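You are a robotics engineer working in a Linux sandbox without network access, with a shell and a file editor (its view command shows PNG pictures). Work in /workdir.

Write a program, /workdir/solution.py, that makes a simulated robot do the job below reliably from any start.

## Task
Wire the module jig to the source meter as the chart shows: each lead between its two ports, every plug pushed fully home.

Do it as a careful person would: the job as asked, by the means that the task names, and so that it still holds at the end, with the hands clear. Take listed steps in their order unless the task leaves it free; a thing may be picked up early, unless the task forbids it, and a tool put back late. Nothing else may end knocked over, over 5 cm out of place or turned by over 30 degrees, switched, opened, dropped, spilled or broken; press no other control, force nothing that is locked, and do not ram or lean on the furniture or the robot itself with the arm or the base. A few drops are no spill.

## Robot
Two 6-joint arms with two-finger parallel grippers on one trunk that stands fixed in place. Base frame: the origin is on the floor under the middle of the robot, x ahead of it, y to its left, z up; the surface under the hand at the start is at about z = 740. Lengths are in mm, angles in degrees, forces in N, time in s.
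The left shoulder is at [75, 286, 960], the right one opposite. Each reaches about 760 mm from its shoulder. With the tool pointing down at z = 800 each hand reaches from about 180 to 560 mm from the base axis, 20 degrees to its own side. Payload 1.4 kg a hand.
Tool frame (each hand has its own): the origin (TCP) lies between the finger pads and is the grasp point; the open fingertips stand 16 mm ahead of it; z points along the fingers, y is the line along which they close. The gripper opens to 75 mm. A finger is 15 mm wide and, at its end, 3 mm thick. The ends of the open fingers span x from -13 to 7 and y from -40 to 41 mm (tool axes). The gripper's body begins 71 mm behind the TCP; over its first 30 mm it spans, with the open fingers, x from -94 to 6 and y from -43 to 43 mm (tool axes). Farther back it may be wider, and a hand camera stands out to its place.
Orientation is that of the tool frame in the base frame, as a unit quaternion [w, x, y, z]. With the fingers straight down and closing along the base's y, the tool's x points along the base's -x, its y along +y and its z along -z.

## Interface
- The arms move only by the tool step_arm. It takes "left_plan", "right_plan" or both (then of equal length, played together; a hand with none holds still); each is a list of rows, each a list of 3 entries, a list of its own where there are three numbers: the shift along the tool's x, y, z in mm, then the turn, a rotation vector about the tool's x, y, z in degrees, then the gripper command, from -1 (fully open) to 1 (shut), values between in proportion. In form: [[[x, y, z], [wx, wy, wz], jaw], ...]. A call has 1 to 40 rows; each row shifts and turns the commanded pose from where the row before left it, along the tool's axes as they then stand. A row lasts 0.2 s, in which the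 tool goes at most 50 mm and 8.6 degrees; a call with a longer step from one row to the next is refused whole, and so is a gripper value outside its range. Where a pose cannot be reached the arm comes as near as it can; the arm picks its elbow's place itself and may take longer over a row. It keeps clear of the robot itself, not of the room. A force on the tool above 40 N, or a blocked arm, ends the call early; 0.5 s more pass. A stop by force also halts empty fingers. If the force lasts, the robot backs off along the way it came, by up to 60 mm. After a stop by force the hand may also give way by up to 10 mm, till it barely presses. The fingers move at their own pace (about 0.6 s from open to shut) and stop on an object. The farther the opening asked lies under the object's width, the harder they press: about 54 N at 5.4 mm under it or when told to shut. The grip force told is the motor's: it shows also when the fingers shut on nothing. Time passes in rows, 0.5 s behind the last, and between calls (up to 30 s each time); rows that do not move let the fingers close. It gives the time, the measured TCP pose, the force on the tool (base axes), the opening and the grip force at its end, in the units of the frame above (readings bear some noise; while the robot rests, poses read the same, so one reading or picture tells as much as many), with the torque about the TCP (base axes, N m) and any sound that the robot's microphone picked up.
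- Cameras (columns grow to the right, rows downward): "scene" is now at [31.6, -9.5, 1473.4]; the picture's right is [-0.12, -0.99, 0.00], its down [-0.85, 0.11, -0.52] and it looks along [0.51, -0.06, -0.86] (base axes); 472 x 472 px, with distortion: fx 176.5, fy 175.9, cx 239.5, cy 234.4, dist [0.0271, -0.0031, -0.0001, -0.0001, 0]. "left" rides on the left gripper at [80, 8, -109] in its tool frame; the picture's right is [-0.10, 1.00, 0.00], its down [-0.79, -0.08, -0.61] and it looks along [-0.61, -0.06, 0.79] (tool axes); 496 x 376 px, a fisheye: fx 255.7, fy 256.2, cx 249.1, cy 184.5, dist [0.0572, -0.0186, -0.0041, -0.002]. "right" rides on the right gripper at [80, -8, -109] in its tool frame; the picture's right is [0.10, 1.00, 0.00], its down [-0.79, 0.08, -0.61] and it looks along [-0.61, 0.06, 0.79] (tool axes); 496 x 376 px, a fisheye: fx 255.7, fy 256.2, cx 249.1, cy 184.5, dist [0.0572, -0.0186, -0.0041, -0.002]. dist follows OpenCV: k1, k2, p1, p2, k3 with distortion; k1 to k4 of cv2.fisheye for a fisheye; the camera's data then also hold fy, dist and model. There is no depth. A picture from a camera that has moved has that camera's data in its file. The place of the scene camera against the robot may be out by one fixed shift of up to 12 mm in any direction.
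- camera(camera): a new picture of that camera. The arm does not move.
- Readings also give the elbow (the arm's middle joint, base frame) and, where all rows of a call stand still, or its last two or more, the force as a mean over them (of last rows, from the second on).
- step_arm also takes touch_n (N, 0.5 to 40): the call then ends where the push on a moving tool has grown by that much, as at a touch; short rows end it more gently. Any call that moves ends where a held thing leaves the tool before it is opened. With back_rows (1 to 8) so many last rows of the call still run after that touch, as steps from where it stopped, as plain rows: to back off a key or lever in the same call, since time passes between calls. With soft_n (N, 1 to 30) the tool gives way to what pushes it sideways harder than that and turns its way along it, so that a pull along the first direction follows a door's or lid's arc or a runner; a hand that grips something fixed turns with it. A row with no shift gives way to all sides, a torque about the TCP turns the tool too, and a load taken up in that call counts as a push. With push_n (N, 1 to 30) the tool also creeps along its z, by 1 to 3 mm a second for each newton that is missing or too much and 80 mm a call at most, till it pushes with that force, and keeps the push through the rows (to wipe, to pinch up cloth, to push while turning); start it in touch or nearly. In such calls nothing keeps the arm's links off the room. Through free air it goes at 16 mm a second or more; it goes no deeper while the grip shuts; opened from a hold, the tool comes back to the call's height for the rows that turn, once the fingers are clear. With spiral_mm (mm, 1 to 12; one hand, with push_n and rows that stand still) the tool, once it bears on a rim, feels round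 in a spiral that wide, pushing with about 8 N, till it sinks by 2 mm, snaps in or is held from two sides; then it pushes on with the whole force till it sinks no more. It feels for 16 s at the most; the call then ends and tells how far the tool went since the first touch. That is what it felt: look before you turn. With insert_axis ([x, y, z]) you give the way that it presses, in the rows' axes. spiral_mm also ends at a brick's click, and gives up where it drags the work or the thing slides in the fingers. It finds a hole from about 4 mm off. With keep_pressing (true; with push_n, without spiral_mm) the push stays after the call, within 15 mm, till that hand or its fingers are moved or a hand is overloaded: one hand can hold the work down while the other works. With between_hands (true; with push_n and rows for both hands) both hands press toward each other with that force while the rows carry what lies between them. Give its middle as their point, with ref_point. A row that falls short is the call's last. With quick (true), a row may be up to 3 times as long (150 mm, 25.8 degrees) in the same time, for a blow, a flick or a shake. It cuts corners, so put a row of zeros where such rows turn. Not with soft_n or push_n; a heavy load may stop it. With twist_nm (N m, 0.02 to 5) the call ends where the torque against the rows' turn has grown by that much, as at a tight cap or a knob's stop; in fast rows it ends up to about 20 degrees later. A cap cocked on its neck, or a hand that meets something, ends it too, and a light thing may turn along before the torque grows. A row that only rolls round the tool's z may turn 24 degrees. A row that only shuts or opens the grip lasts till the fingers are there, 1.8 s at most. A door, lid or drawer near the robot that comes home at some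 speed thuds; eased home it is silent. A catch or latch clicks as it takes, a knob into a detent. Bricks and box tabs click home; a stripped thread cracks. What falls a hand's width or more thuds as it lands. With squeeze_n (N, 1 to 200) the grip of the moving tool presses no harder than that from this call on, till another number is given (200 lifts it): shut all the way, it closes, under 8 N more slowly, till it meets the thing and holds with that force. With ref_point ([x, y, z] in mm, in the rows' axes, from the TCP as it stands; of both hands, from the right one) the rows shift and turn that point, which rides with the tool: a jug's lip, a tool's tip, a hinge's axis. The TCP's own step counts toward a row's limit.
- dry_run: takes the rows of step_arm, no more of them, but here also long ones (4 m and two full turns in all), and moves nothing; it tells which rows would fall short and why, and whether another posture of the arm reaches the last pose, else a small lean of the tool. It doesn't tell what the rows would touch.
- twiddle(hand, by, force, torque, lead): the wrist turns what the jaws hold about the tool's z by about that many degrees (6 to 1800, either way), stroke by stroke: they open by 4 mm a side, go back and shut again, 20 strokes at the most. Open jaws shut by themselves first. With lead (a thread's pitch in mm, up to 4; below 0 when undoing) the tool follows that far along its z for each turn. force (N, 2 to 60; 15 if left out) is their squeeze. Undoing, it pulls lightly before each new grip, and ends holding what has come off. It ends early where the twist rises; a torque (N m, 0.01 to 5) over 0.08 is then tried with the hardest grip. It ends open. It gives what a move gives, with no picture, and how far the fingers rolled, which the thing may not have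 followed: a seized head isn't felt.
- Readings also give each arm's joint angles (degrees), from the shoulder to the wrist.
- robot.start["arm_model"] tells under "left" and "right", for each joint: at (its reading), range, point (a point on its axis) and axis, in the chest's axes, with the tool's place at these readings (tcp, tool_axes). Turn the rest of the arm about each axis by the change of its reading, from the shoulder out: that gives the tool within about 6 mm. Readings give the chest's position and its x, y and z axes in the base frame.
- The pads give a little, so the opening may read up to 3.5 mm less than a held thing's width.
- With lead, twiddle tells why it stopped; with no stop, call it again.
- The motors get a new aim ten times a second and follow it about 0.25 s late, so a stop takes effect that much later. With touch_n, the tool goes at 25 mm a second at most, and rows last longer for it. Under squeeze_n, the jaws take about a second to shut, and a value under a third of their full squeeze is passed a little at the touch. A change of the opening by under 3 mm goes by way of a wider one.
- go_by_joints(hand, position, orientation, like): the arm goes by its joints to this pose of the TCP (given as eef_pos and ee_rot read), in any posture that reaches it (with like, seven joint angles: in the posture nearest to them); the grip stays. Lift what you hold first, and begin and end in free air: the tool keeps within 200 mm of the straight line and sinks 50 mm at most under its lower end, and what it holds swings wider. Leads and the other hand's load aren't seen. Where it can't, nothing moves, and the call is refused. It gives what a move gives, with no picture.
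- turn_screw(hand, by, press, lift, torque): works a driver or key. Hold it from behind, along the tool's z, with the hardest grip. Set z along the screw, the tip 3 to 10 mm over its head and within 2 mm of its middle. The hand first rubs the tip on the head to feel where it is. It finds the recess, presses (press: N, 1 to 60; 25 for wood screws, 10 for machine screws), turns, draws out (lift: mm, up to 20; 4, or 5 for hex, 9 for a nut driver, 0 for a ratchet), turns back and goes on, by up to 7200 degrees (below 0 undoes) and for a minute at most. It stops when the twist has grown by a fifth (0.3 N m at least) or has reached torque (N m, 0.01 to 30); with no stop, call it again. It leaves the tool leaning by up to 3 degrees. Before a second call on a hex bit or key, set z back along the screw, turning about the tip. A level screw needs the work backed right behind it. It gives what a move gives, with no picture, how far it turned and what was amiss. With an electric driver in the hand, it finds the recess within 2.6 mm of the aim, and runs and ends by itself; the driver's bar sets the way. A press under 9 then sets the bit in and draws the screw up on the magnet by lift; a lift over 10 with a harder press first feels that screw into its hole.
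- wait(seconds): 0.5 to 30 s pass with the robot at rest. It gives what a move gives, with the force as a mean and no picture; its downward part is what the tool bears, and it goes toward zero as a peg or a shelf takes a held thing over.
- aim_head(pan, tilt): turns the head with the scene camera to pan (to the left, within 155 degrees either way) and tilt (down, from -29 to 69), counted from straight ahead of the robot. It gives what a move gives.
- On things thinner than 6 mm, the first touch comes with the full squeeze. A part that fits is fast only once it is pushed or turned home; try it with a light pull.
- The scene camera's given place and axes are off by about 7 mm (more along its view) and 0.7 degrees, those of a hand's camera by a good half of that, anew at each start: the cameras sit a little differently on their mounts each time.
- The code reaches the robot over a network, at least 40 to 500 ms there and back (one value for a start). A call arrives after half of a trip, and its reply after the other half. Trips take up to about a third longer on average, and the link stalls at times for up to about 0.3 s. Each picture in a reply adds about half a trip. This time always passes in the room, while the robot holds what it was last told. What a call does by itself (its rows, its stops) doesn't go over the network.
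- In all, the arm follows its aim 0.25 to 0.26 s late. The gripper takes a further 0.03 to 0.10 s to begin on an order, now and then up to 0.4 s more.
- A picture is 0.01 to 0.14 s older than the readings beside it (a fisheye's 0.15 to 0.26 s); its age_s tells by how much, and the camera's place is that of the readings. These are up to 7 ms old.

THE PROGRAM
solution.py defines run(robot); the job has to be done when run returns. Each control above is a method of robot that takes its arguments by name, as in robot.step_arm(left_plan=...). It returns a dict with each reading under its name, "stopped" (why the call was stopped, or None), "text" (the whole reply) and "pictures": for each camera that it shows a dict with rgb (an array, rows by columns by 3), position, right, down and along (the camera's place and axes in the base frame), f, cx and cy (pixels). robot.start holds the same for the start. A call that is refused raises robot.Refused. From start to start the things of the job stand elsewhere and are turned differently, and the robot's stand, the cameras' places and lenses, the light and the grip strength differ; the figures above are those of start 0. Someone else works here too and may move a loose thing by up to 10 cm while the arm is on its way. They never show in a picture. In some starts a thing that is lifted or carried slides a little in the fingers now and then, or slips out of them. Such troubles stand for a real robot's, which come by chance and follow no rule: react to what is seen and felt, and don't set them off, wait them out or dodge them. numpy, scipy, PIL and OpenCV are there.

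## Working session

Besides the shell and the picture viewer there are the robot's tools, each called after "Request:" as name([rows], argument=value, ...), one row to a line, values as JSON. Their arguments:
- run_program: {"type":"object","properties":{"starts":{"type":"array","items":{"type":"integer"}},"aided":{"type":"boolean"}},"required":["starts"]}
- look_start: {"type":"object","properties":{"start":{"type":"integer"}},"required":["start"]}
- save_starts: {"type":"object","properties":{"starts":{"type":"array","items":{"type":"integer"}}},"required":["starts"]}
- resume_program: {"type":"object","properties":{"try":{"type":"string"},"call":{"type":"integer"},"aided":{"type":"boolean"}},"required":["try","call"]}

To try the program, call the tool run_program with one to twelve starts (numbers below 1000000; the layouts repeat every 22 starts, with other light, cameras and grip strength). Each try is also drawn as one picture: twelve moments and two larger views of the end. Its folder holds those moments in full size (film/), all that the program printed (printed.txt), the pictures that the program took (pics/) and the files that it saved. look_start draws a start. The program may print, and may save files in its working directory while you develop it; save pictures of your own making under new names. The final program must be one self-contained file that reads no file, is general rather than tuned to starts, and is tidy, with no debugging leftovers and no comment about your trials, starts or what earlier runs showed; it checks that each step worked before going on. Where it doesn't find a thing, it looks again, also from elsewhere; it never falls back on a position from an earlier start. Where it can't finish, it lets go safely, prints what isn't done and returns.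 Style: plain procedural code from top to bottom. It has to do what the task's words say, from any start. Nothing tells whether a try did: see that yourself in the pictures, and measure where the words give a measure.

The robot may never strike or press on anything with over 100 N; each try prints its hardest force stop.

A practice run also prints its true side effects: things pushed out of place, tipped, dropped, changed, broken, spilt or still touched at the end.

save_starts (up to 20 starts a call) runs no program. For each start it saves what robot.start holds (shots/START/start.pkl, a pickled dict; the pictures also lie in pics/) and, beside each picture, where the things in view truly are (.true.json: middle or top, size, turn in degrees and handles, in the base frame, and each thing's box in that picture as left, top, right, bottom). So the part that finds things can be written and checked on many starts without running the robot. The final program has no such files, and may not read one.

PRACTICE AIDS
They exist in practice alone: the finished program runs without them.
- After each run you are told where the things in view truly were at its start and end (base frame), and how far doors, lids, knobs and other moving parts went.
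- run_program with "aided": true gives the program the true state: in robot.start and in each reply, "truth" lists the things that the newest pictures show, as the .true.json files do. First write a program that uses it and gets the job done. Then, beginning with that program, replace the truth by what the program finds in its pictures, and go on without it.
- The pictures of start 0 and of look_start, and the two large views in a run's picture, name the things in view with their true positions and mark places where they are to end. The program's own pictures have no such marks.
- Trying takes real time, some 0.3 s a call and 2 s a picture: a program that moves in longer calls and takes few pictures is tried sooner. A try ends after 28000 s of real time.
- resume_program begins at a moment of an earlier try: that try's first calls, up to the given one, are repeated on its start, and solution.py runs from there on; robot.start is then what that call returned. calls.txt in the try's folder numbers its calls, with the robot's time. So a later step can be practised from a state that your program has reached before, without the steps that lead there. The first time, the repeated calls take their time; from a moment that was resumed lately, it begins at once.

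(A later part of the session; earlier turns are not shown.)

```bash
cd /workdir && wc -l src/* && cat src/a_base.py src/b_see.py
```

```text
  197 src/a_base.py
  200 src/b_see.py
  234 src/c_move.py
   72 src/d_chart.py
  447 src/e_task.py
 1150 total
"""Wires the module jig to the source meter as the chart shows.

The left hand serves the meter and the right hand the jig. Lengths are in mm; poses are (position, rotation matrix)
in the base frame. A plug's own frame lies in the middle of its body, with x along the pin and z up. A box's frame
lies in its middle socket, with x into the face and y to the left.
"""
import collections
import functools
import itertools
import re

import cv2
import numpy as np
from scipy.optimize import least_squares
from scipy.spatial.transform import Rotation

HANDS = ('left', 'right')
SIDE = {'left': 1, 'right': -1}
COLOURS = ('red', 'yellow', 'blue', 'black', 'green')
HUES = {'red': (.85, .28), 'yellow': (.12, .8), 'blue': (-.45, -.78), 'green': (-.7, -.05)}
TABLE_Z = 740.
SOCKET_Z = TABLE_Z + 56
SOCKETS = np.array([[0, y, 0] for y in (80, 40, 0, -40, -80)], float)
UP = np.array([0, 0, 1.])

JOINTS = [0, 1, 3, 4, 5, 6]
STIFFNESS = np.array([80, 80, 80, 10, 10, 10.]) * 1000      # N mm per rad
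DEAD_BAND = np.radians([.38, 1.3, 1, .82, .55, .6])          # how far friction lets each joint trail its command
DROOP = np.radians([0, -.2, -.1, 0, 0, 0])
PLAY = np.radians([.18, 0, 0, 0, 0, 0])                     # how far a joint trails its reading

FINGERTIP = np.array([0., 0, 16])
# Cross-sections of a finger in the tool frame: z, rear x, front x, thickness.
FINGER = [(16, 5, -5, 3), (-10, 6, -24, 7), (-50, 7, -76, 24), (-71, 7, -94, 24)]


# ---------------------------------------------------------------- geometry

def rot(vector):
    return Rotation.from_rotvec(vector).as_matrix()


def rotvec(matrix):
    return Rotation.from_matrix(matrix).as_rotvec()


def euler(yaw, pitch=0., roll=0.):
    """Frame whose x points to the given heading and is raised by the given pitch (degrees)."""
    return Rotation.from_euler('ZYX', [yaw, -pitch, roll], degrees=True).as_matrix()


def tool_turn(yaw, pitch, roll=0.):
    """Tool orientation with the camera behind, the fingers leaning ahead by the pitch, rolled about the heading."""
    return euler(yaw, 0, roll) @ euler(0, pitch) @ np.diag([-1., 1, -1])


def heading(vector):
    return np.degrees(np.arctan2(vector[1], vector[0]))


def wrap(angle):
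    return (angle + 180) % 360 - 180


def from_frame(frame, points):
    return np.asarray(points, float) @ frame[1].T + frame[0]


def into_frame(frame, points):
    return (np.asarray(points, float) - frame[0]) @ frame[1]


def chain(outer, inner):
    return from_frame(outer, inner[0]), outer[1] @ inner[1]


def invert(frame):
    return -frame[0] @ frame[1], frame[1].T


def grid(*axes):
    return np.stack(np.meshgrid(*axes, indexing='ij'), -1).astype(float).squeeze()


def project(view, points):
    """Pixels at which a hand camera sees the points."""
    v = into_frame(view['camera'], points)
    k = view['dist']
    radius = np.hypot(v[..., 0], v[..., 1]) + 1e-9
    t = np.minimum(np.arctan2(radius, v[..., 2]), 1.4)
    scale = t * np.polyval([k[3], k[2], k[1], k[0], 1], t * t) / radius
    return np.stack([view['cx'] + view['f'] * scale * v[..., 0], view['cy'] + view['fy'] * scale * v[..., 1]], -1)


def rays(view, pixels):
    pixels = np.asarray(pixels, float)
    k = view['dist']
    x, y = (pixels[..., 0] - view['cx']) / view['f'], (pixels[..., 1] - view['cy']) / view['fy']
    t = radius = np.hypot(x, y) + 1e-9
    for _ in range(8):
        t = radius / np.polyval([k[3], k[2], k[1], k[0], 1], t * t)
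    return np.stack([x / radius * np.sin(t), y / radius * np.sin(t), np.cos(t)], -1) @ view['camera'][1].T


def at_height(view, pixels, z):
    ray, origin = rays(view, pixels), view['camera'][0]
    return origin + ray * ((z - origin[2]) / np.minimum(ray[..., 2], -1e-3))[..., None]


def sample(image, pixels):
    pixels = np.asarray(pixels, np.float32)
    table = pixels.reshape(len(pixels), -1, 2)
    values = cv2.remap(np.asarray(image, np.float32), table, None, cv2.INTER_LINEAR)
    return values.reshape(pixels.shape[:-1] + image.shape[2:])


def blur(image, sigma):
    return cv2.GaussianBlur(np.asarray(image, np.float32), (0, 0), sigma)


def grow(image, size):
    kernel = cv2.getStructuringElement(cv2.MORPH_ELLIPSE, (2 * size + 1, 2 * size + 1))
    return cv2.dilate(np.asarray(image, np.float32), kernel)


def peaks(score, spacing, least, count):
    """Rows and columns of the highest local maxima."""
    found = np.argwhere((score >= grow(score, spacing)) & (score > least))
    return found[np.argsort(-score[tuple(found.T)])[:count]]


def cover(view, solids):
    """Mask of the pixels that convex solids, each given by points, take up."""
    mask = np.zeros(view['rgb'].shape[:2], np.uint8)
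    for points in solids:
        hull = cv2.convexHull(np.round(project(view, points) * 16).astype(np.int32))
        cv2.fillConvexPoly(mask, hull, 1, shift=4)
    return mask > 0


# ---------------------------------------------------------------- kinematics

def arm_model(start, hand):
    model = start['arm_model'][hand]
    chest = np.array(start['chest position']), np.array(start['chest axes']).T
    axes = np.array(model['axis'])[JOINTS] @ chest[1].T
    return {'at': np.radians(model['at'])[JOINTS], 'range': np.radians(model['range'])[JOINTS].T,
            'points': from_frame(chest, np.array(model['point'])[JOINTS]),
            'axes': axes / np.linalg.norm(axes, axis=1)[:, None],
            'tool': (from_frame(chest, model['tcp']), rot(rotvec(chest[1] @ np.array(model['tool_axes']).T)))}


def forward(arm, joints):
    """Tool pose and Jacobian at the joint angles."""
    model = arm['model']
    frame, axes, points = (np.zeros(3), np.eye(3)), [], []
    for axis, point, turn in zip(model['axes'], model['points'], rot(model['axes'] * (joints - model['at'])[:, None])):
        axes.append(frame[1] @ axis)
        points.append(from_frame(frame, point))
        frame = chain(frame, (point - turn @ point, turn))
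    tool = chain(frame, model['tool'])
    return tool, np.vstack([np.cross(axes, tool[0] - points).T, np.transpose(axes)])


def inverse(arm, pose, joints):
    weights = np.array([1, 1, 1, 200, 200, 200.])
    for _ in range(40):
        tool, jacobian = forward(arm, joints)
        error = np.r_[pose[0] - tool[0], rotvec(pose[1] @ tool[1].T)] * weights
        if np.linalg.norm(error) < .01:
            break
        jacobian = jacobian * weights[:, None]
        change = np.linalg.solve(jacobian.T @ jacobian + 4 * np.eye(6), jacobian.T @ error)
        joints = joints + change * min(1, .4 / np.abs(change).max())
    return joints


def read_pose(reply, hand):
    w, x, y, z = reply[hand + '_ee_rot']
    return np.array(reply[hand + '_eef_pos'], float), Rotation.from_quat([x, y, z, w]).as_matrix()


def read_joints(arm, reply):
    """Joint readings, made finer by the pose reading."""
    joints = np.radians(reply[arm['hand'] + '_joint angles'])[JOINTS]
    pose = read_pose(reply, arm['hand'])
    tool, jacobian = forward(arm, joints)
    weights = np.array([1, 1, 1, 80, 80, 80.])
    jacobian = jacobian * weights[:, None]
    error = weights * np.r_[pose[0] - tool[0], rotvec(pose[1] @ tool[1].T)]
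    return joints + np.linalg.solve(jacobian.T @ jacobian + 200 ** 2 * np.eye(6), jacobian.T @ error)


def finger_solids(opening):
    return [np.array([[x, side * (opening / 2 + y), z] for z, rear, front, thick in pair
                      for x in (rear, front) for y in (0, thick)])
            for side in (1, -1) for pair in zip(FINGER, FINGER[1:])]
from a_base import *
# ---------------------------------------------------------------- seeing plugs

def block(low, high):
    return np.array(list(itertools.product(*zip(low, high))), float)


def ramp(values, low, high):
    return np.clip((values - low) / (high - low), 0, 1)


def plug_solids(front):
    """The body with its rounded edges, up to the given x, and the cone behind it."""
    cuts = [2.2 * (1 - np.array(n) / np.linalg.norm(n)) for n in itertools.product((0, 1), repeat=3) if any(n)]
    turns = np.arange(12) * np.pi / 6
    cone = [[x, radius * np.cos(t), radius * np.sin(t)] for x, radius in ((-16, 5.), (-31, 2.8)) for t in turns]
    return [np.vstack([block(cut - [16, 7, 7], [front, 7, 7] - cut) for cut in cuts]), np.array(cone)]


PLUG_SOLIDS = plug_solids(16)
PLUG_REAR = plug_solids(-11)        # seen from close behind, only this part keeps its colour: the top mirrors the room


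def open_pixels(view):
    """Mask of what neither the gripper nor the rim of the lens hides."""
    solids = finger_solids(view['opening']) + [block((-94, y, -100), (14, y + 23, -56)) for y in (-46, -23, 0, 23)]
    hidden = grow(cover(view, [from_frame(view['tool'], s) for s in solids]), 1) > 0
    pixels = grid(*map(np.arange, hidden.shape))
    return ~hidden & (np.linalg.norm(pixels - [view['cy'], view['cx']], axis=-1) < 1.06 * view['f'])


def colour_maps(view, table):
    """How strongly each pixel has each lead's colour, or the bare table's (0 to 1)."""
    logs = np.log(blur(view['rgb'], .6) + 4) - np.log(table + 4)
    light = logs[..., :2].mean(-1)
    chroma = np.stack([logs[..., 0] - logs[..., 1], light - logs[..., 2]], -1)
    maps = {'black': ramp(-chroma[..., 1], 0, .3) * ramp(-light, .08, .28) * ramp(abs(chroma[..., 0] + .03), .18, .1)}
    for colour, hue in HUES.items():
        along, across = chroma @ hue / np.dot(hue, hue), abs(chroma @ [-hue[1], hue[0]]) / np.dot(hue, hue)
        maps[colour] = ramp(along - np.maximum(across - .25, 0), .2 if colour == 'blue' else 0, .85)
    return dict(maps, logs=logs, bare=ramp(np.linalg.norm(chroma, axis=-1), .18, .1))


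def outline_distance(view, plug, pixels, solids=PLUG_SOLIDS):
    """How many pixels outside the image of a plug at that pose each pixel lies."""
    distance = np.inf
    for solid in solids:
        points = project(view, from_frame(plug, solid))
        hull = points[cv2.convexHull(points.astype(np.float32), returnPoints=False)[:, 0]]
        edges = np.roll(hull, -1, 0) - hull
        normals = np.c_[edges[:, 1], -edges[:, 0]] / (np.linalg.norm(edges, axis=1)[:, None] + 1e-9)
        distance = np.minimum(distance, (pixels @ normals.T - (normals * hull).sum(1)).max(1))
    return distance


def matt_part(view, plug):
    x, y, z = into_frame(plug, view['camera'][0])
    return PLUG_REAR if np.hypot(y / 2, z) < -.75 * x else PLUG_SOLIDS


def window(view, points, margin):
    """The open pixels around the image of the points, as columns and rows."""
    seen = project(view, points)
    low = np.maximum(seen.min(0) - margin, 0).astype(int)
    high = np.maximum(seen.max(0) + margin + 1, 0).astype(int)
    return np.argwhere(view['open'][low[1]:high[1], low[0]:high[0]])[:, ::-1] + low


def around_plug(view, plug, margin):
    return window(view, from_frame(plug, np.vstack(PLUG_SOLIDS)), margin)


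def coloured(view, colour, pixels):
    """Whether the pixels have the colour (0 to 1). Black must also stand out from the shadows among them."""
    values = view[colour][pixels[:, 1], pixels[:, 0]]
    least = max(.22, .58 * np.percentile(values, 90)) if colour == 'black' and len(values) else .26
    return ramp(values, least, least + .2)


def match(view, colour, plug):
    """Near 1 where the colour fills the plug's image and ends at its outline."""
    pixels = around_plug(view, plug, 6)
    distance, seen = outline_distance(view, plug, pixels), coloured(view, colour, pixels)
    inside = outline_distance(view, plug, pixels, matt_part(view, plug)) < 0
    outside = abs(distance - 3.25) < 1.75
    filled = seen[distance < 0].sum()
    return filled / (filled + (1 - seen[inside]).sum() + 8) - .6 * seen[outside].sum() / (outside.sum() + 1)


def bare_around(view, plug):
    """How much of what surrounds a plug is bare table."""
    pixels = around_plug(view, plug, 10)
    columns, rows = pixels[abs(outline_distance(view, plug, pixels) - 6) < 4].T
    return view['bare'][rows, columns].sum() / (len(rows) + 1)


def solve(misfit, start, **options):
    return start + least_squares(lambda change: misfit(start + change), np.zeros(len(start)), x_scale=1., **options).x


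def fit_area(view, colour, pose_of, guess, spread):
    """Coarse fit of a plug's pose parameters to the coloured area."""
    found = guess = np.array(guess, float)
    parts = matt_part(view, pose_of(guess)), PLUG_SOLIDS

    def misfit(values):
        least, most = (ramp(outline_distance(view, pose_of(values), pixels, solids), 1, -1) for solids in parts)
        return np.r_[np.clip(seen, least, most) - seen, (values - guess) / spread]

    for _ in range(2):
        pixels = around_plug(view, pose_of(found), 8)
        seen = coloured(view, colour, pixels)
        found = solve(misfit, found, method='lm', ftol=1e-3, max_nfev=50)
    return found


def edge_points(view, colour, plug, reach):
    """Where the colour falls off or the picture changes most near the plug's outline, and how much each point counts."""
    pixels = around_plug(view, plug, 1).astype(float)
    pixels = pixels[abs(outline_distance(view, plug, pixels)) < .5]
    if not len(pixels):
        return pixels, np.zeros(0)
    normals = np.stack([outline_distance(view, plug, pixels + d) - outline_distance(view, plug, pixels - d)
                        for d in np.eye(2)], -1)
    normals /= np.linalg.norm(normals, axis=1)[:, None] + 1e-9
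    steps = np.arange(-reach - 1, reach + 1.1, .25)
    probes = pixels[:, None] + steps[:, None] * normals[:, None]
    values, logs, visible = sample(view[colour], probes), sample(view['logs'], probes), sample(view['open'], probes) > .9
    change = np.linalg.norm(logs[:, :-8] - logs[:, 8:], axis=-1)
    drops = (.7 * (values[:, :-8] - values[:, 8:]) + .4 * change) * visible[:, :-8] * visible[:, 8:]
    best, each = drops.argmax(1), np.arange(len(pixels))
    whole = (best > 0) & (drops[each, best - 1] > 0) & (np.pad(drops, ((0, 0), (0, 1)))[each, best + 1] > 0)
    return probes[each, best + 4], whole * ramp(drops[each, best], .08, .3)


def fit_edges(views, colour, pose_of, start, guess, spread):
    """Fine fit of a plug's pose parameters to its edges in the views."""
    found = np.array(start, float)
    for reach in (5, 3, 2):
        edges = [edge_points(view, colour, pose_of(found), reach) for view in views]

        def misfit(values):
            gaps = np.concatenate([weights * outline_distance(view, pose_of(values), points)
                                   for view, (points, weights) in zip(views, edges)])
            return np.r_[.6 * gaps / (1 + gaps ** 2) ** .35, (values - guess) / spread]

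        found = solve(misfit, found, method='lm', ftol=1e-3, max_nfev=60)
    return found


def lying(place):
    """Pose of a plug from its x, y, z and heading."""
    return np.array(place[:3], float), euler(place[3])


def find_plugs(view, colour, xs, ys, z=TABLE_Z + 7):
    """Plugs of one colour that lie within a stretch of the table, as (match, place), the best first."""
    ground = grid(np.arange(*xs, 2.), np.arange(*ys, 2.), [z])
    thick = blur(sample(ramp(view[colour], .22, .5) * view['open'], project(view, ground)), 2.5)
    found = []
    for cell in peaks(thick, 9, .5, 5):
        spot = ground[tuple(cell)]
        yaw = max(range(0, 360, 20), key=lambda a: match(view, colour, lying((*spot, a))))
        places = [fit_area(view, colour, lying, (*spot, a), (30, 30, .2, 90)) for a in (yaw, yaw + 180)]
        places = [fit_edges([view], colour, lying, p, p, (10, 10, .2, 30)) for p in places]
        found.append(max(((match(view, colour, lying(p)), p) for p in places), key=lambda f: f[0]))
    return sorted(found, key=lambda f: -f[0])


# ---------------------------------------------------------------- seeing sockets

def ring_scores(view, hand, box, ys, zs):
    """A fine grid of points on a box's face, and how much each looks like the middle of a socket."""
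    points = from_frame(box, grid([0], np.arange(*ys, .5), np.arange(*zs, .5)))
    face = sample(view['rgb'].min(2), project(view, points))
    radius = np.linalg.norm(grid(np.arange(-23, 24), np.arange(-23, 24)), axis=-1) / 2
    ring = radius > 8 if hand == 'left' else (radius < 8) & (radius > 2.8)
    return points[23:-23, 23:-23], cv2.matchTemplate(face, blur(ring, 2), cv2.TM_CCOEFF_NORMED)


def find_socket_row(view, hand):
    """Pixels of the five sockets of the hand's box, from left to right, or None."""
    best, row = .55, None
    for x in (480, 530, 580):
        plane = np.array([x, SIDE[hand] * 170, SOCKET_Z]), np.eye(3)
        points, score = ring_scores(view, hand, plane, (-220, 220), (-70, 70))
        cells = peaks(score * (sample(view['open'], project(view, points)) > .9), 12, .5, 20)
        if len(cells) < 5:
            continue
        pixels, scores = project(view, points[tuple(cells.T)]), score[tuple(cells.T)]
        places = at_height(view, pixels, SOCKET_Z)
        for first, last in itertools.permutations(places, 2):
            span = first - last
            if not 125 < span[1] < 200 or abs(span[0]) > 70:
                continue
            gaps = np.linalg.norm(project(view, np.linspace(first, last, 5))[:, None] - pixels, axis=-1)
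            merit = scores[gaps.argmin(1)].mean()
            if gaps.min(1).max() < 2.5 and merit > best:
                best, row = merit, pixels[gaps.argmin(1)]
    return row
```

```bash
cd /workdir && cat src/c_move.py src/d_chart.py
```

```text
from b_see import *
# ---------------------------------------------------------------- moving

def new_arm(robot, hand):
    pose, picture = read_pose(robot.start, hand), robot.start['pictures'][hand]
    camera = np.array(picture['position']), rot(rotvec(np.transpose([picture[k] for k in ('right', 'down', 'along')])))
    arm = {'robot': robot, 'hand': hand, 'model': arm_model(robot.start, hand), 'reply': robot.start,
           'command': pose, 'opening': 75, 'offsets': np.zeros(6), 'slack': np.zeros(6), 'filled': [],
           'heard': collections.Counter(),
           'mount': chain(invert(pose), camera), 'lens': {k: picture[k] for k in ('f', 'fy', 'cx', 'cy', 'dist')}}
    arm['joints'] = arm['rest'] = read_joints(arm, robot.start)
    return arm


def true_joints(arm):
    return arm['joints'] + arm['offsets'] - arm['slack']


def tool_pose(arm):
    return forward(arm, true_joints(arm))[0]


def width(arm):
    return arm['reply'][arm['hand'] + '_width']


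def shifted(pose, shift):
    return pose[0] + shift, pose[1]


def reachable(arm, pose):
    """Whether the pose keeps every joint off its stops and the elbow well bent."""
    joints = inverse(arm, pose, arm['rest'])
    low, high = arm['model']['range'] + arm['offsets']
    return (np.linalg.norm(forward(arm, joints)[0][0] - pose[0]) < 1 and joints[2] > np.radians(25)
            and min((joints - low).min(), (high - joints).min()) > np.radians(4))


def take_readings(arm, reply, command):
    joints = read_joints(arm, reply)
    arm['heard'].update(sound for sound in ('snap', 'pop') if re.search(rf'heard:.*\b{sound}', reply['text']))
    arm.update(reply=reply, command=command, joints=joints, slack=np.clip(arm['slack'] + joints - arm['joints'], -PLAY, PLAY))


def renew_command(arm):
    """Makes the commanded pose known again after rows that fell short."""
    hand, reply = arm['hand'], arm['reply']
    try:
        answer = arm['robot'].go_by_joints(hand=hand, position=reply[hand + '_eef_pos'], orientation=reply[hand + '_ee_rot'],
                                           like=reply[hand + '_joint angles'])
    except arm['robot'].Refused:
        answer = reply
    take_readings(arm, answer, read_pose(reply, hand))


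def follow(arm, commands):
    """Plays joint commands, one a row. Gives whether they all ran."""
    rows, poses, pose = [], [], arm['command']
    for command in np.clip(commands, *(arm['model']['range'] + np.radians([[1], [-1]]))):
        goal = forward(arm, command)[0]
        shift, turn = goal[0] - pose[0], rotvec(pose[1].T @ goal[1])
        count = int(max(np.linalg.norm(shift) / 48, np.degrees(np.linalg.norm(turn)) / 8.4)) + 1
        for _ in range(count):
            rows.append([(shift @ pose[1] / count).tolist(), np.degrees(turn / count).tolist(),
                         1 - arm['opening'] / 37.5])
            pose = pose[0] + shift / count, pose[1] @ rot(turn / count)
            poses.append(pose)
    for first in range(0, len(rows), 40):
        reply = arm['robot'].step_arm(**{arm['hand'] + '_plan': rows[first:first + 40]})
        take_readings(arm, reply, read_pose(reply, arm['hand']) if reply['stopped'] else poses[first:first + 40][-1])
        if reply['stopped']:
            return False
        if 'short by' in reply['text']:
            renew_command(arm)
            return False
    return True


def move(arm, *poses, opening=None, speed=30, exact=True):
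    """Goes through the poses in straight lines, each joint led by its dead band. An exact move ends slowly."""
    if opening is not None:
        arm['opening'] = opening
    joints, lead, commands = true_joints(arm), np.zeros(6), []
    start = tool_pose(arm)
    for index, goal in enumerate(poses):
        shift, turn = goal[0] - start[0], rotvec(goal[1] @ start[1].T)
        length = max(np.linalg.norm(shift), 250 * np.linalg.norm(turn))
        steps = [1, 1, 1, 1.5] if exact and index == len(poses) - 1 else [6]
        while sum(steps) < length:
            steps.append(min(1.6 * steps[-1], speed))
        for part in np.cumsum(steps[::-1]) / sum(steps):
            ahead = inverse(arm, (start[0] + part * shift, rot(part * turn) @ start[1]), joints)
            lead = np.where(abs(ahead - joints) > 1e-4, np.sign(ahead - joints), lead)
            if not commands:
                commands.append(arm['joints'] + DROOP + .8 * lead * DEAD_BAND)
            commands.append(ahead - arm['offsets'] + DROOP + lead * (DEAD_BAND + PLAY))
            joints = ahead
        start = goal
    return follow(arm, commands + commands[-1:])


def rest(arm, rows=1):
    """Lets the arm go slack where it is, and takes new readings."""
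    follow(arm, [arm['joints'] + DROOP] * rows)


def grip(arm, opening):
    arm['opening'] = opening
    rest(arm, 4)


def push_command(arm, pose, force):
    """The joint command that makes the soft arm exert the force at that pose without tilting the tool."""
    joints = inverse(arm, pose, true_joints(arm))
    tool, jacobian = forward(arm, joints)
    lead = np.sign(np.linalg.solve(jacobian, np.r_[force, 0, 0, 0])) * [0, 1, 1, 0, 0, 0]
    torques = jacobian.T @ np.r_[force, np.cross(10 * tool[1][:, 2], force)]
    return joints - arm['offsets'] + arm['slack'] + DROOP + lead * DEAD_BAND + torques / STIFFNESS


def posed(arm, view):
    """The view with the poses of tool and camera that the arm's calibration gives."""
    tool = forward(arm, view['joints'] + arm['offsets'])[0]
    return dict(view, tool=tool, camera=chain(tool, arm['mount']), **arm['lens'])


def look(arm):
    picture = arm['robot'].camera(camera=arm['hand'])['pictures'][arm['hand']]
    view = posed(arm, {'rgb': np.asarray(picture['rgb']), 'joints': arm['joints'] - arm['slack'], 'opening': width(arm)})
    view['open'] = open_pixels(view)
    if 'table' in arm:
        view.update(colour_maps(view, arm['table']))
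    return view


# ---------------------------------------------------------------- calibrating

def fingertip_pixel(view, grey, side):
    y = side * (view['opening'] / 2 + 1.5)
    tip, knuckle = project(view, from_frame(view['tool'], [[5, y, 16], [6, y + 2 * side, -10]]))
    along = (tip - knuckle) / np.linalg.norm(tip - knuckle)
    pixels = tip + grid(np.arange(-55, 28, .25), np.arange(-25, 25, .25)) @ [along, [-along[1], along[0]]]
    patch = sample(grey, pixels)
    dark = patch < (np.percentile(patch[:80], 15) + np.median(patch[180:])) / 2
    _, labels, stats, _ = cv2.connectedComponentsWithStats(dark.astype(np.uint8))
    cells = np.argwhere(labels == 1 + np.argmax(stats[1:, cv2.CC_STAT_AREA]))
    end = cells[:, 0].max()
    return pixels[end, round(cells[cells[:, 0] > end - 10, 1].mean())]


def agreed(pixels):
    """The mean of the first two sightings that agree, or None."""
    return next(((a + b) / 2 for a, b in itertools.combinations(pixels, 2) if np.linalg.norm(a - b) < .8), None)


def calibrate_camera(arm):
    """Finds how the camera truly sits by the open fingertips, seen against the far wall."""
    side, sightings = SIDE[arm['hand']], []

    def remounted(change):
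        return arm['mount'][0] + change[:3], rot(np.radians(change[3:])) @ arm['mount'][1]

    def misfit(change):
        expected = project(dict(arm['lens'], camera=remounted(change)), [[5, 39, 16], [5, -39, 16]])
        return np.r_[(expected - tips).ravel() / .25, change / [4, 4, 4, .5, .5, .5]]

    for yaw, pitch, z in ((-10, 70, 1040), (0, 70, 1060), (-20, 68, 1060), (8, 66, 1080), (-10, 64, 1100), (0, 66, 1010),
                          (0, 0, 950), (-15, 0, 930)):
        move(arm, (np.array([370, 220 * side, z]), tool_turn(yaw * side, pitch)), opening=75, exact=False)
        view = look(arm)
        sightings.append([fingertip_pixel(view, blur(view['rgb'].max(2), .5), finger) for finger in (1, -1)])
        tips = [agreed(pixels) for pixels in zip(*sightings[::-1])]
        if all(tip is not None for tip in tips):
            fit = least_squares(misfit, np.zeros(6))
            if fit.cost < 12:
                arm['mount'] = remounted(fit.x)
                return True
    return False


def fit_arm_and_box(arm, views):
    """Finds the errors of the joint readings and the place of the box. Gives whether all the views agree on them."""
    first = at_height(posed(arm, views[0]), views[0]['row'][2], SOCKET_Z)

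    def box_of(values):
        return first + values[6:9], euler(values[9])

    def misfit(values):
        trial = dict(arm, offsets=np.radians(values[:6]))
        errors = np.array([project(posed(trial, v), from_frame(box_of(values), SOCKETS)) - v['row'] for v in views])
        common = errors.mean(1, keepdims=True)
        return np.r_[(errors - common).ravel() / .35, common.ravel() / .8, values / [.8, 1, 1, 2, 2, 2, 99, 99, 1, 5]]

    fit = least_squares(misfit, np.zeros(10), loss='soft_l1', f_scale=2)
    if abs(fit.fun).max() > 8:
        return False
    arm.update(offsets=np.radians(fit.x[:6]), box=box_of(fit.x))
    return True


FACE_YS, FACE_ZS = np.arange(-108, 108.1, .5), np.arange(-50, 16.1, .5)


def calibrate_arm(arm):
    """Finds the hand's box, calibrates the arm on its sockets and keeps a picture of its face."""
    hand, side, views = arm['hand'], SIDE[arm['hand']], []

    def see_sockets(pose):
        if not (reachable(arm, pose) and move(arm, pose, opening=0)):
            return False
        view = look(arm)
        view['row'] = find_socket_row(view, hand)
        if view['row'] is None or not fit_arm_and_box(arm, views + [view]):
            return False
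        views.append(view)
        return True

    def see_from(x, y, z, yaw, pitch):
        return see_sockets(chain(arm['box'], ([x, y * side, z], tool_turn(yaw * side, pitch))))

    if not any(see_sockets((np.array([x, y * side, z]), tool_turn(0, 36)))
               for x, y, z in ((390, 170, 930), (340, 100, 920), (340, 250, 920), (440, 170, 930))):
        return False
    for station in ((-190, 40, 180, 0, 22), (-90, 0, 125, 0, 14), (-120, 70, 85, -30, 32), (-110, 25, 75, 52, 30),
                    (-70, 60, 60, 0, 32)):
        see_from(*station)
    if not any(see_from(x, y, z, 0, 32) for x, y, z in ((-60, -20, 52), (-65, 20, 58), (-85, 0, 70))):
        return False
    view = posed(arm, views[-1])
    plane = from_frame(arm['box'], grid([0], FACE_YS, FACE_ZS))
    sockets = project(view, from_frame(arm['box'], SOCKETS))
    trim = cv2.estimateAffinePartial2D(sockets, view['row'])[0]
    arm['face'] = sample(view['rgb'], project(view, plane) @ trim[:, :2].T + trim[:, 2])
    return len(views) > 3
from c_move import *
# ---------------------------------------------------------------- reading the chart

def chart_bars(view, pixels):
    """Right end and direction of each lead's bar, in the cells of a picture taken at those pixels; or None."""
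    bars = {}
    for colour in HUES:
        _, labels, stats, _ = cv2.connectedComponentsWithStats((sample(view[colour], pixels) > .3).astype(np.uint8))
        lengths = stats[:, cv2.CC_STAT_HEIGHT] * (stats[:, cv2.CC_STAT_AREA] < 20 * stats[:, cv2.CC_STAT_HEIGHT])
        if lengths.max() < 120:
            return None
        cells = np.argwhere(labels == lengths.argmax())
        line, end = np.polyfit(*cells.T, 1), cells[:, 0].min()
        bars[colour] = np.array([end, np.polyval(line, end)]), -np.array([1, line[0]]) / np.hypot(1, line[0])
    ends = np.array(sorted((end for end, _ in bars.values()), key=lambda end: end[1]))
    gaps = np.diff(ends[:, 1])
    spacing = (ends[-1] - ends[0]) / max(round(gaps.sum() / max(np.median(gaps), 1)), 1)
    spare = [(end + sign * spacing, way) for end, way in bars.values() for sign in (1, -1)
             if np.linalg.norm(ends - end - sign * spacing, axis=1).min() > spacing[1] / 2]
    if gaps.min() < 15 or not spare:
        return None
    light = 255 - sample((255 - view['rgb'].max(2)) * view['open'], pixels)
    bars['black'] = min(spare, key=lambda b: sample(light.T, np.linspace(b[0], b[0] - 120 * b[1])).mean())
    return bars, spacing


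def digit_scores(view, plane, jig_face):
    """How well the digit at the end of each lead's bar matches the digit under each socket of the jig; or None."""
    pixels = project(view, from_frame(plane, grid([0], np.arange(-330, 330), np.arange(-130, 190))))
    found = chart_bars(view, pixels)
    if found is None:
        return None
    (bars, spacing), ink = found, -sample(view['rgb'].max(2), pixels)
    glyphs = [jig_face[abs(FACE_YS - y) <= 10][:, abs(FACE_ZS + 22.5) <= 10] for y in SOCKETS[:, 1]]
    scores = np.zeros((5, 5))
    for row, (end, way) in enumerate(bars[colour] for colour in COLOURS):
        for wide, tall in itertools.product((36, 42, 48), (39, 42, 45)):
            cell = grid(np.arange(-2.3, -.6, 1 / wide), np.arange(-.7, .7, 1 / tall))
            patch = sample(ink.T, end + cell @ [-way * spacing[1], spacing])
            scores[row] = np.maximum(scores[row], [cv2.matchTemplate(patch, glyph, cv2.TM_CCOEFF_NORMED).max()
                                                   for glyph in glyphs])
    return scores


def assign(scores):
    """The best pairing of colours with sockets, and by how much it beats the next best."""
    ranked = sorted((scores[range(5), order].sum(), order) for order in itertools.permutations(range(5)))
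    return dict(zip(COLOURS, ranked[-1][1])), ranked[-1][0] - ranked[-2][0]


def read_chart(left, right):
    """Which socket of the jig the chart gives to each lead, or None."""
    middle = (left['box'][0] + right['box'][0]) / 2, right['box'][1]
    plane, total = chain(middle, ([270, 0, 75], euler(0, -25))), np.zeros((5, 5))
    for x, y, z, yaw in ((10, -30, 140, 5), (-40, -20, 145, 10), (20, -60, 125, 0), (-40, -70, 165, 15), (-80, -20, 130, -5),
                         (40, -10, 155, 0)):
        pose = chain(middle, ([x, y, z], tool_turn(yaw, 68)))
        if reachable(right, pose) and move(right, pose, opening=0):
            scores = digit_scores(look(right), plane, right['face'].min(2))
            if scores is not None and scores.max(1).min() > .68:
                total += scores
                ports, margin = assign(total)
                if margin > .2:
                    return ports
    return None


def read_meter(arm):
    """Which socket of the meter bears each lead's colour."""
    maps = colour_maps({'rgb': arm['face']}, arm['table'])
    rings = [abs(np.linalg.norm(grid(FACE_YS, FACE_ZS) - socket[1:], axis=-1) - 5.5) < 1.5 for socket in SOCKETS]
    return assign(np.array([[maps[c][ring].mean() * (c in HUES) for ring in rings] for c in COLOURS]))[0]
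```

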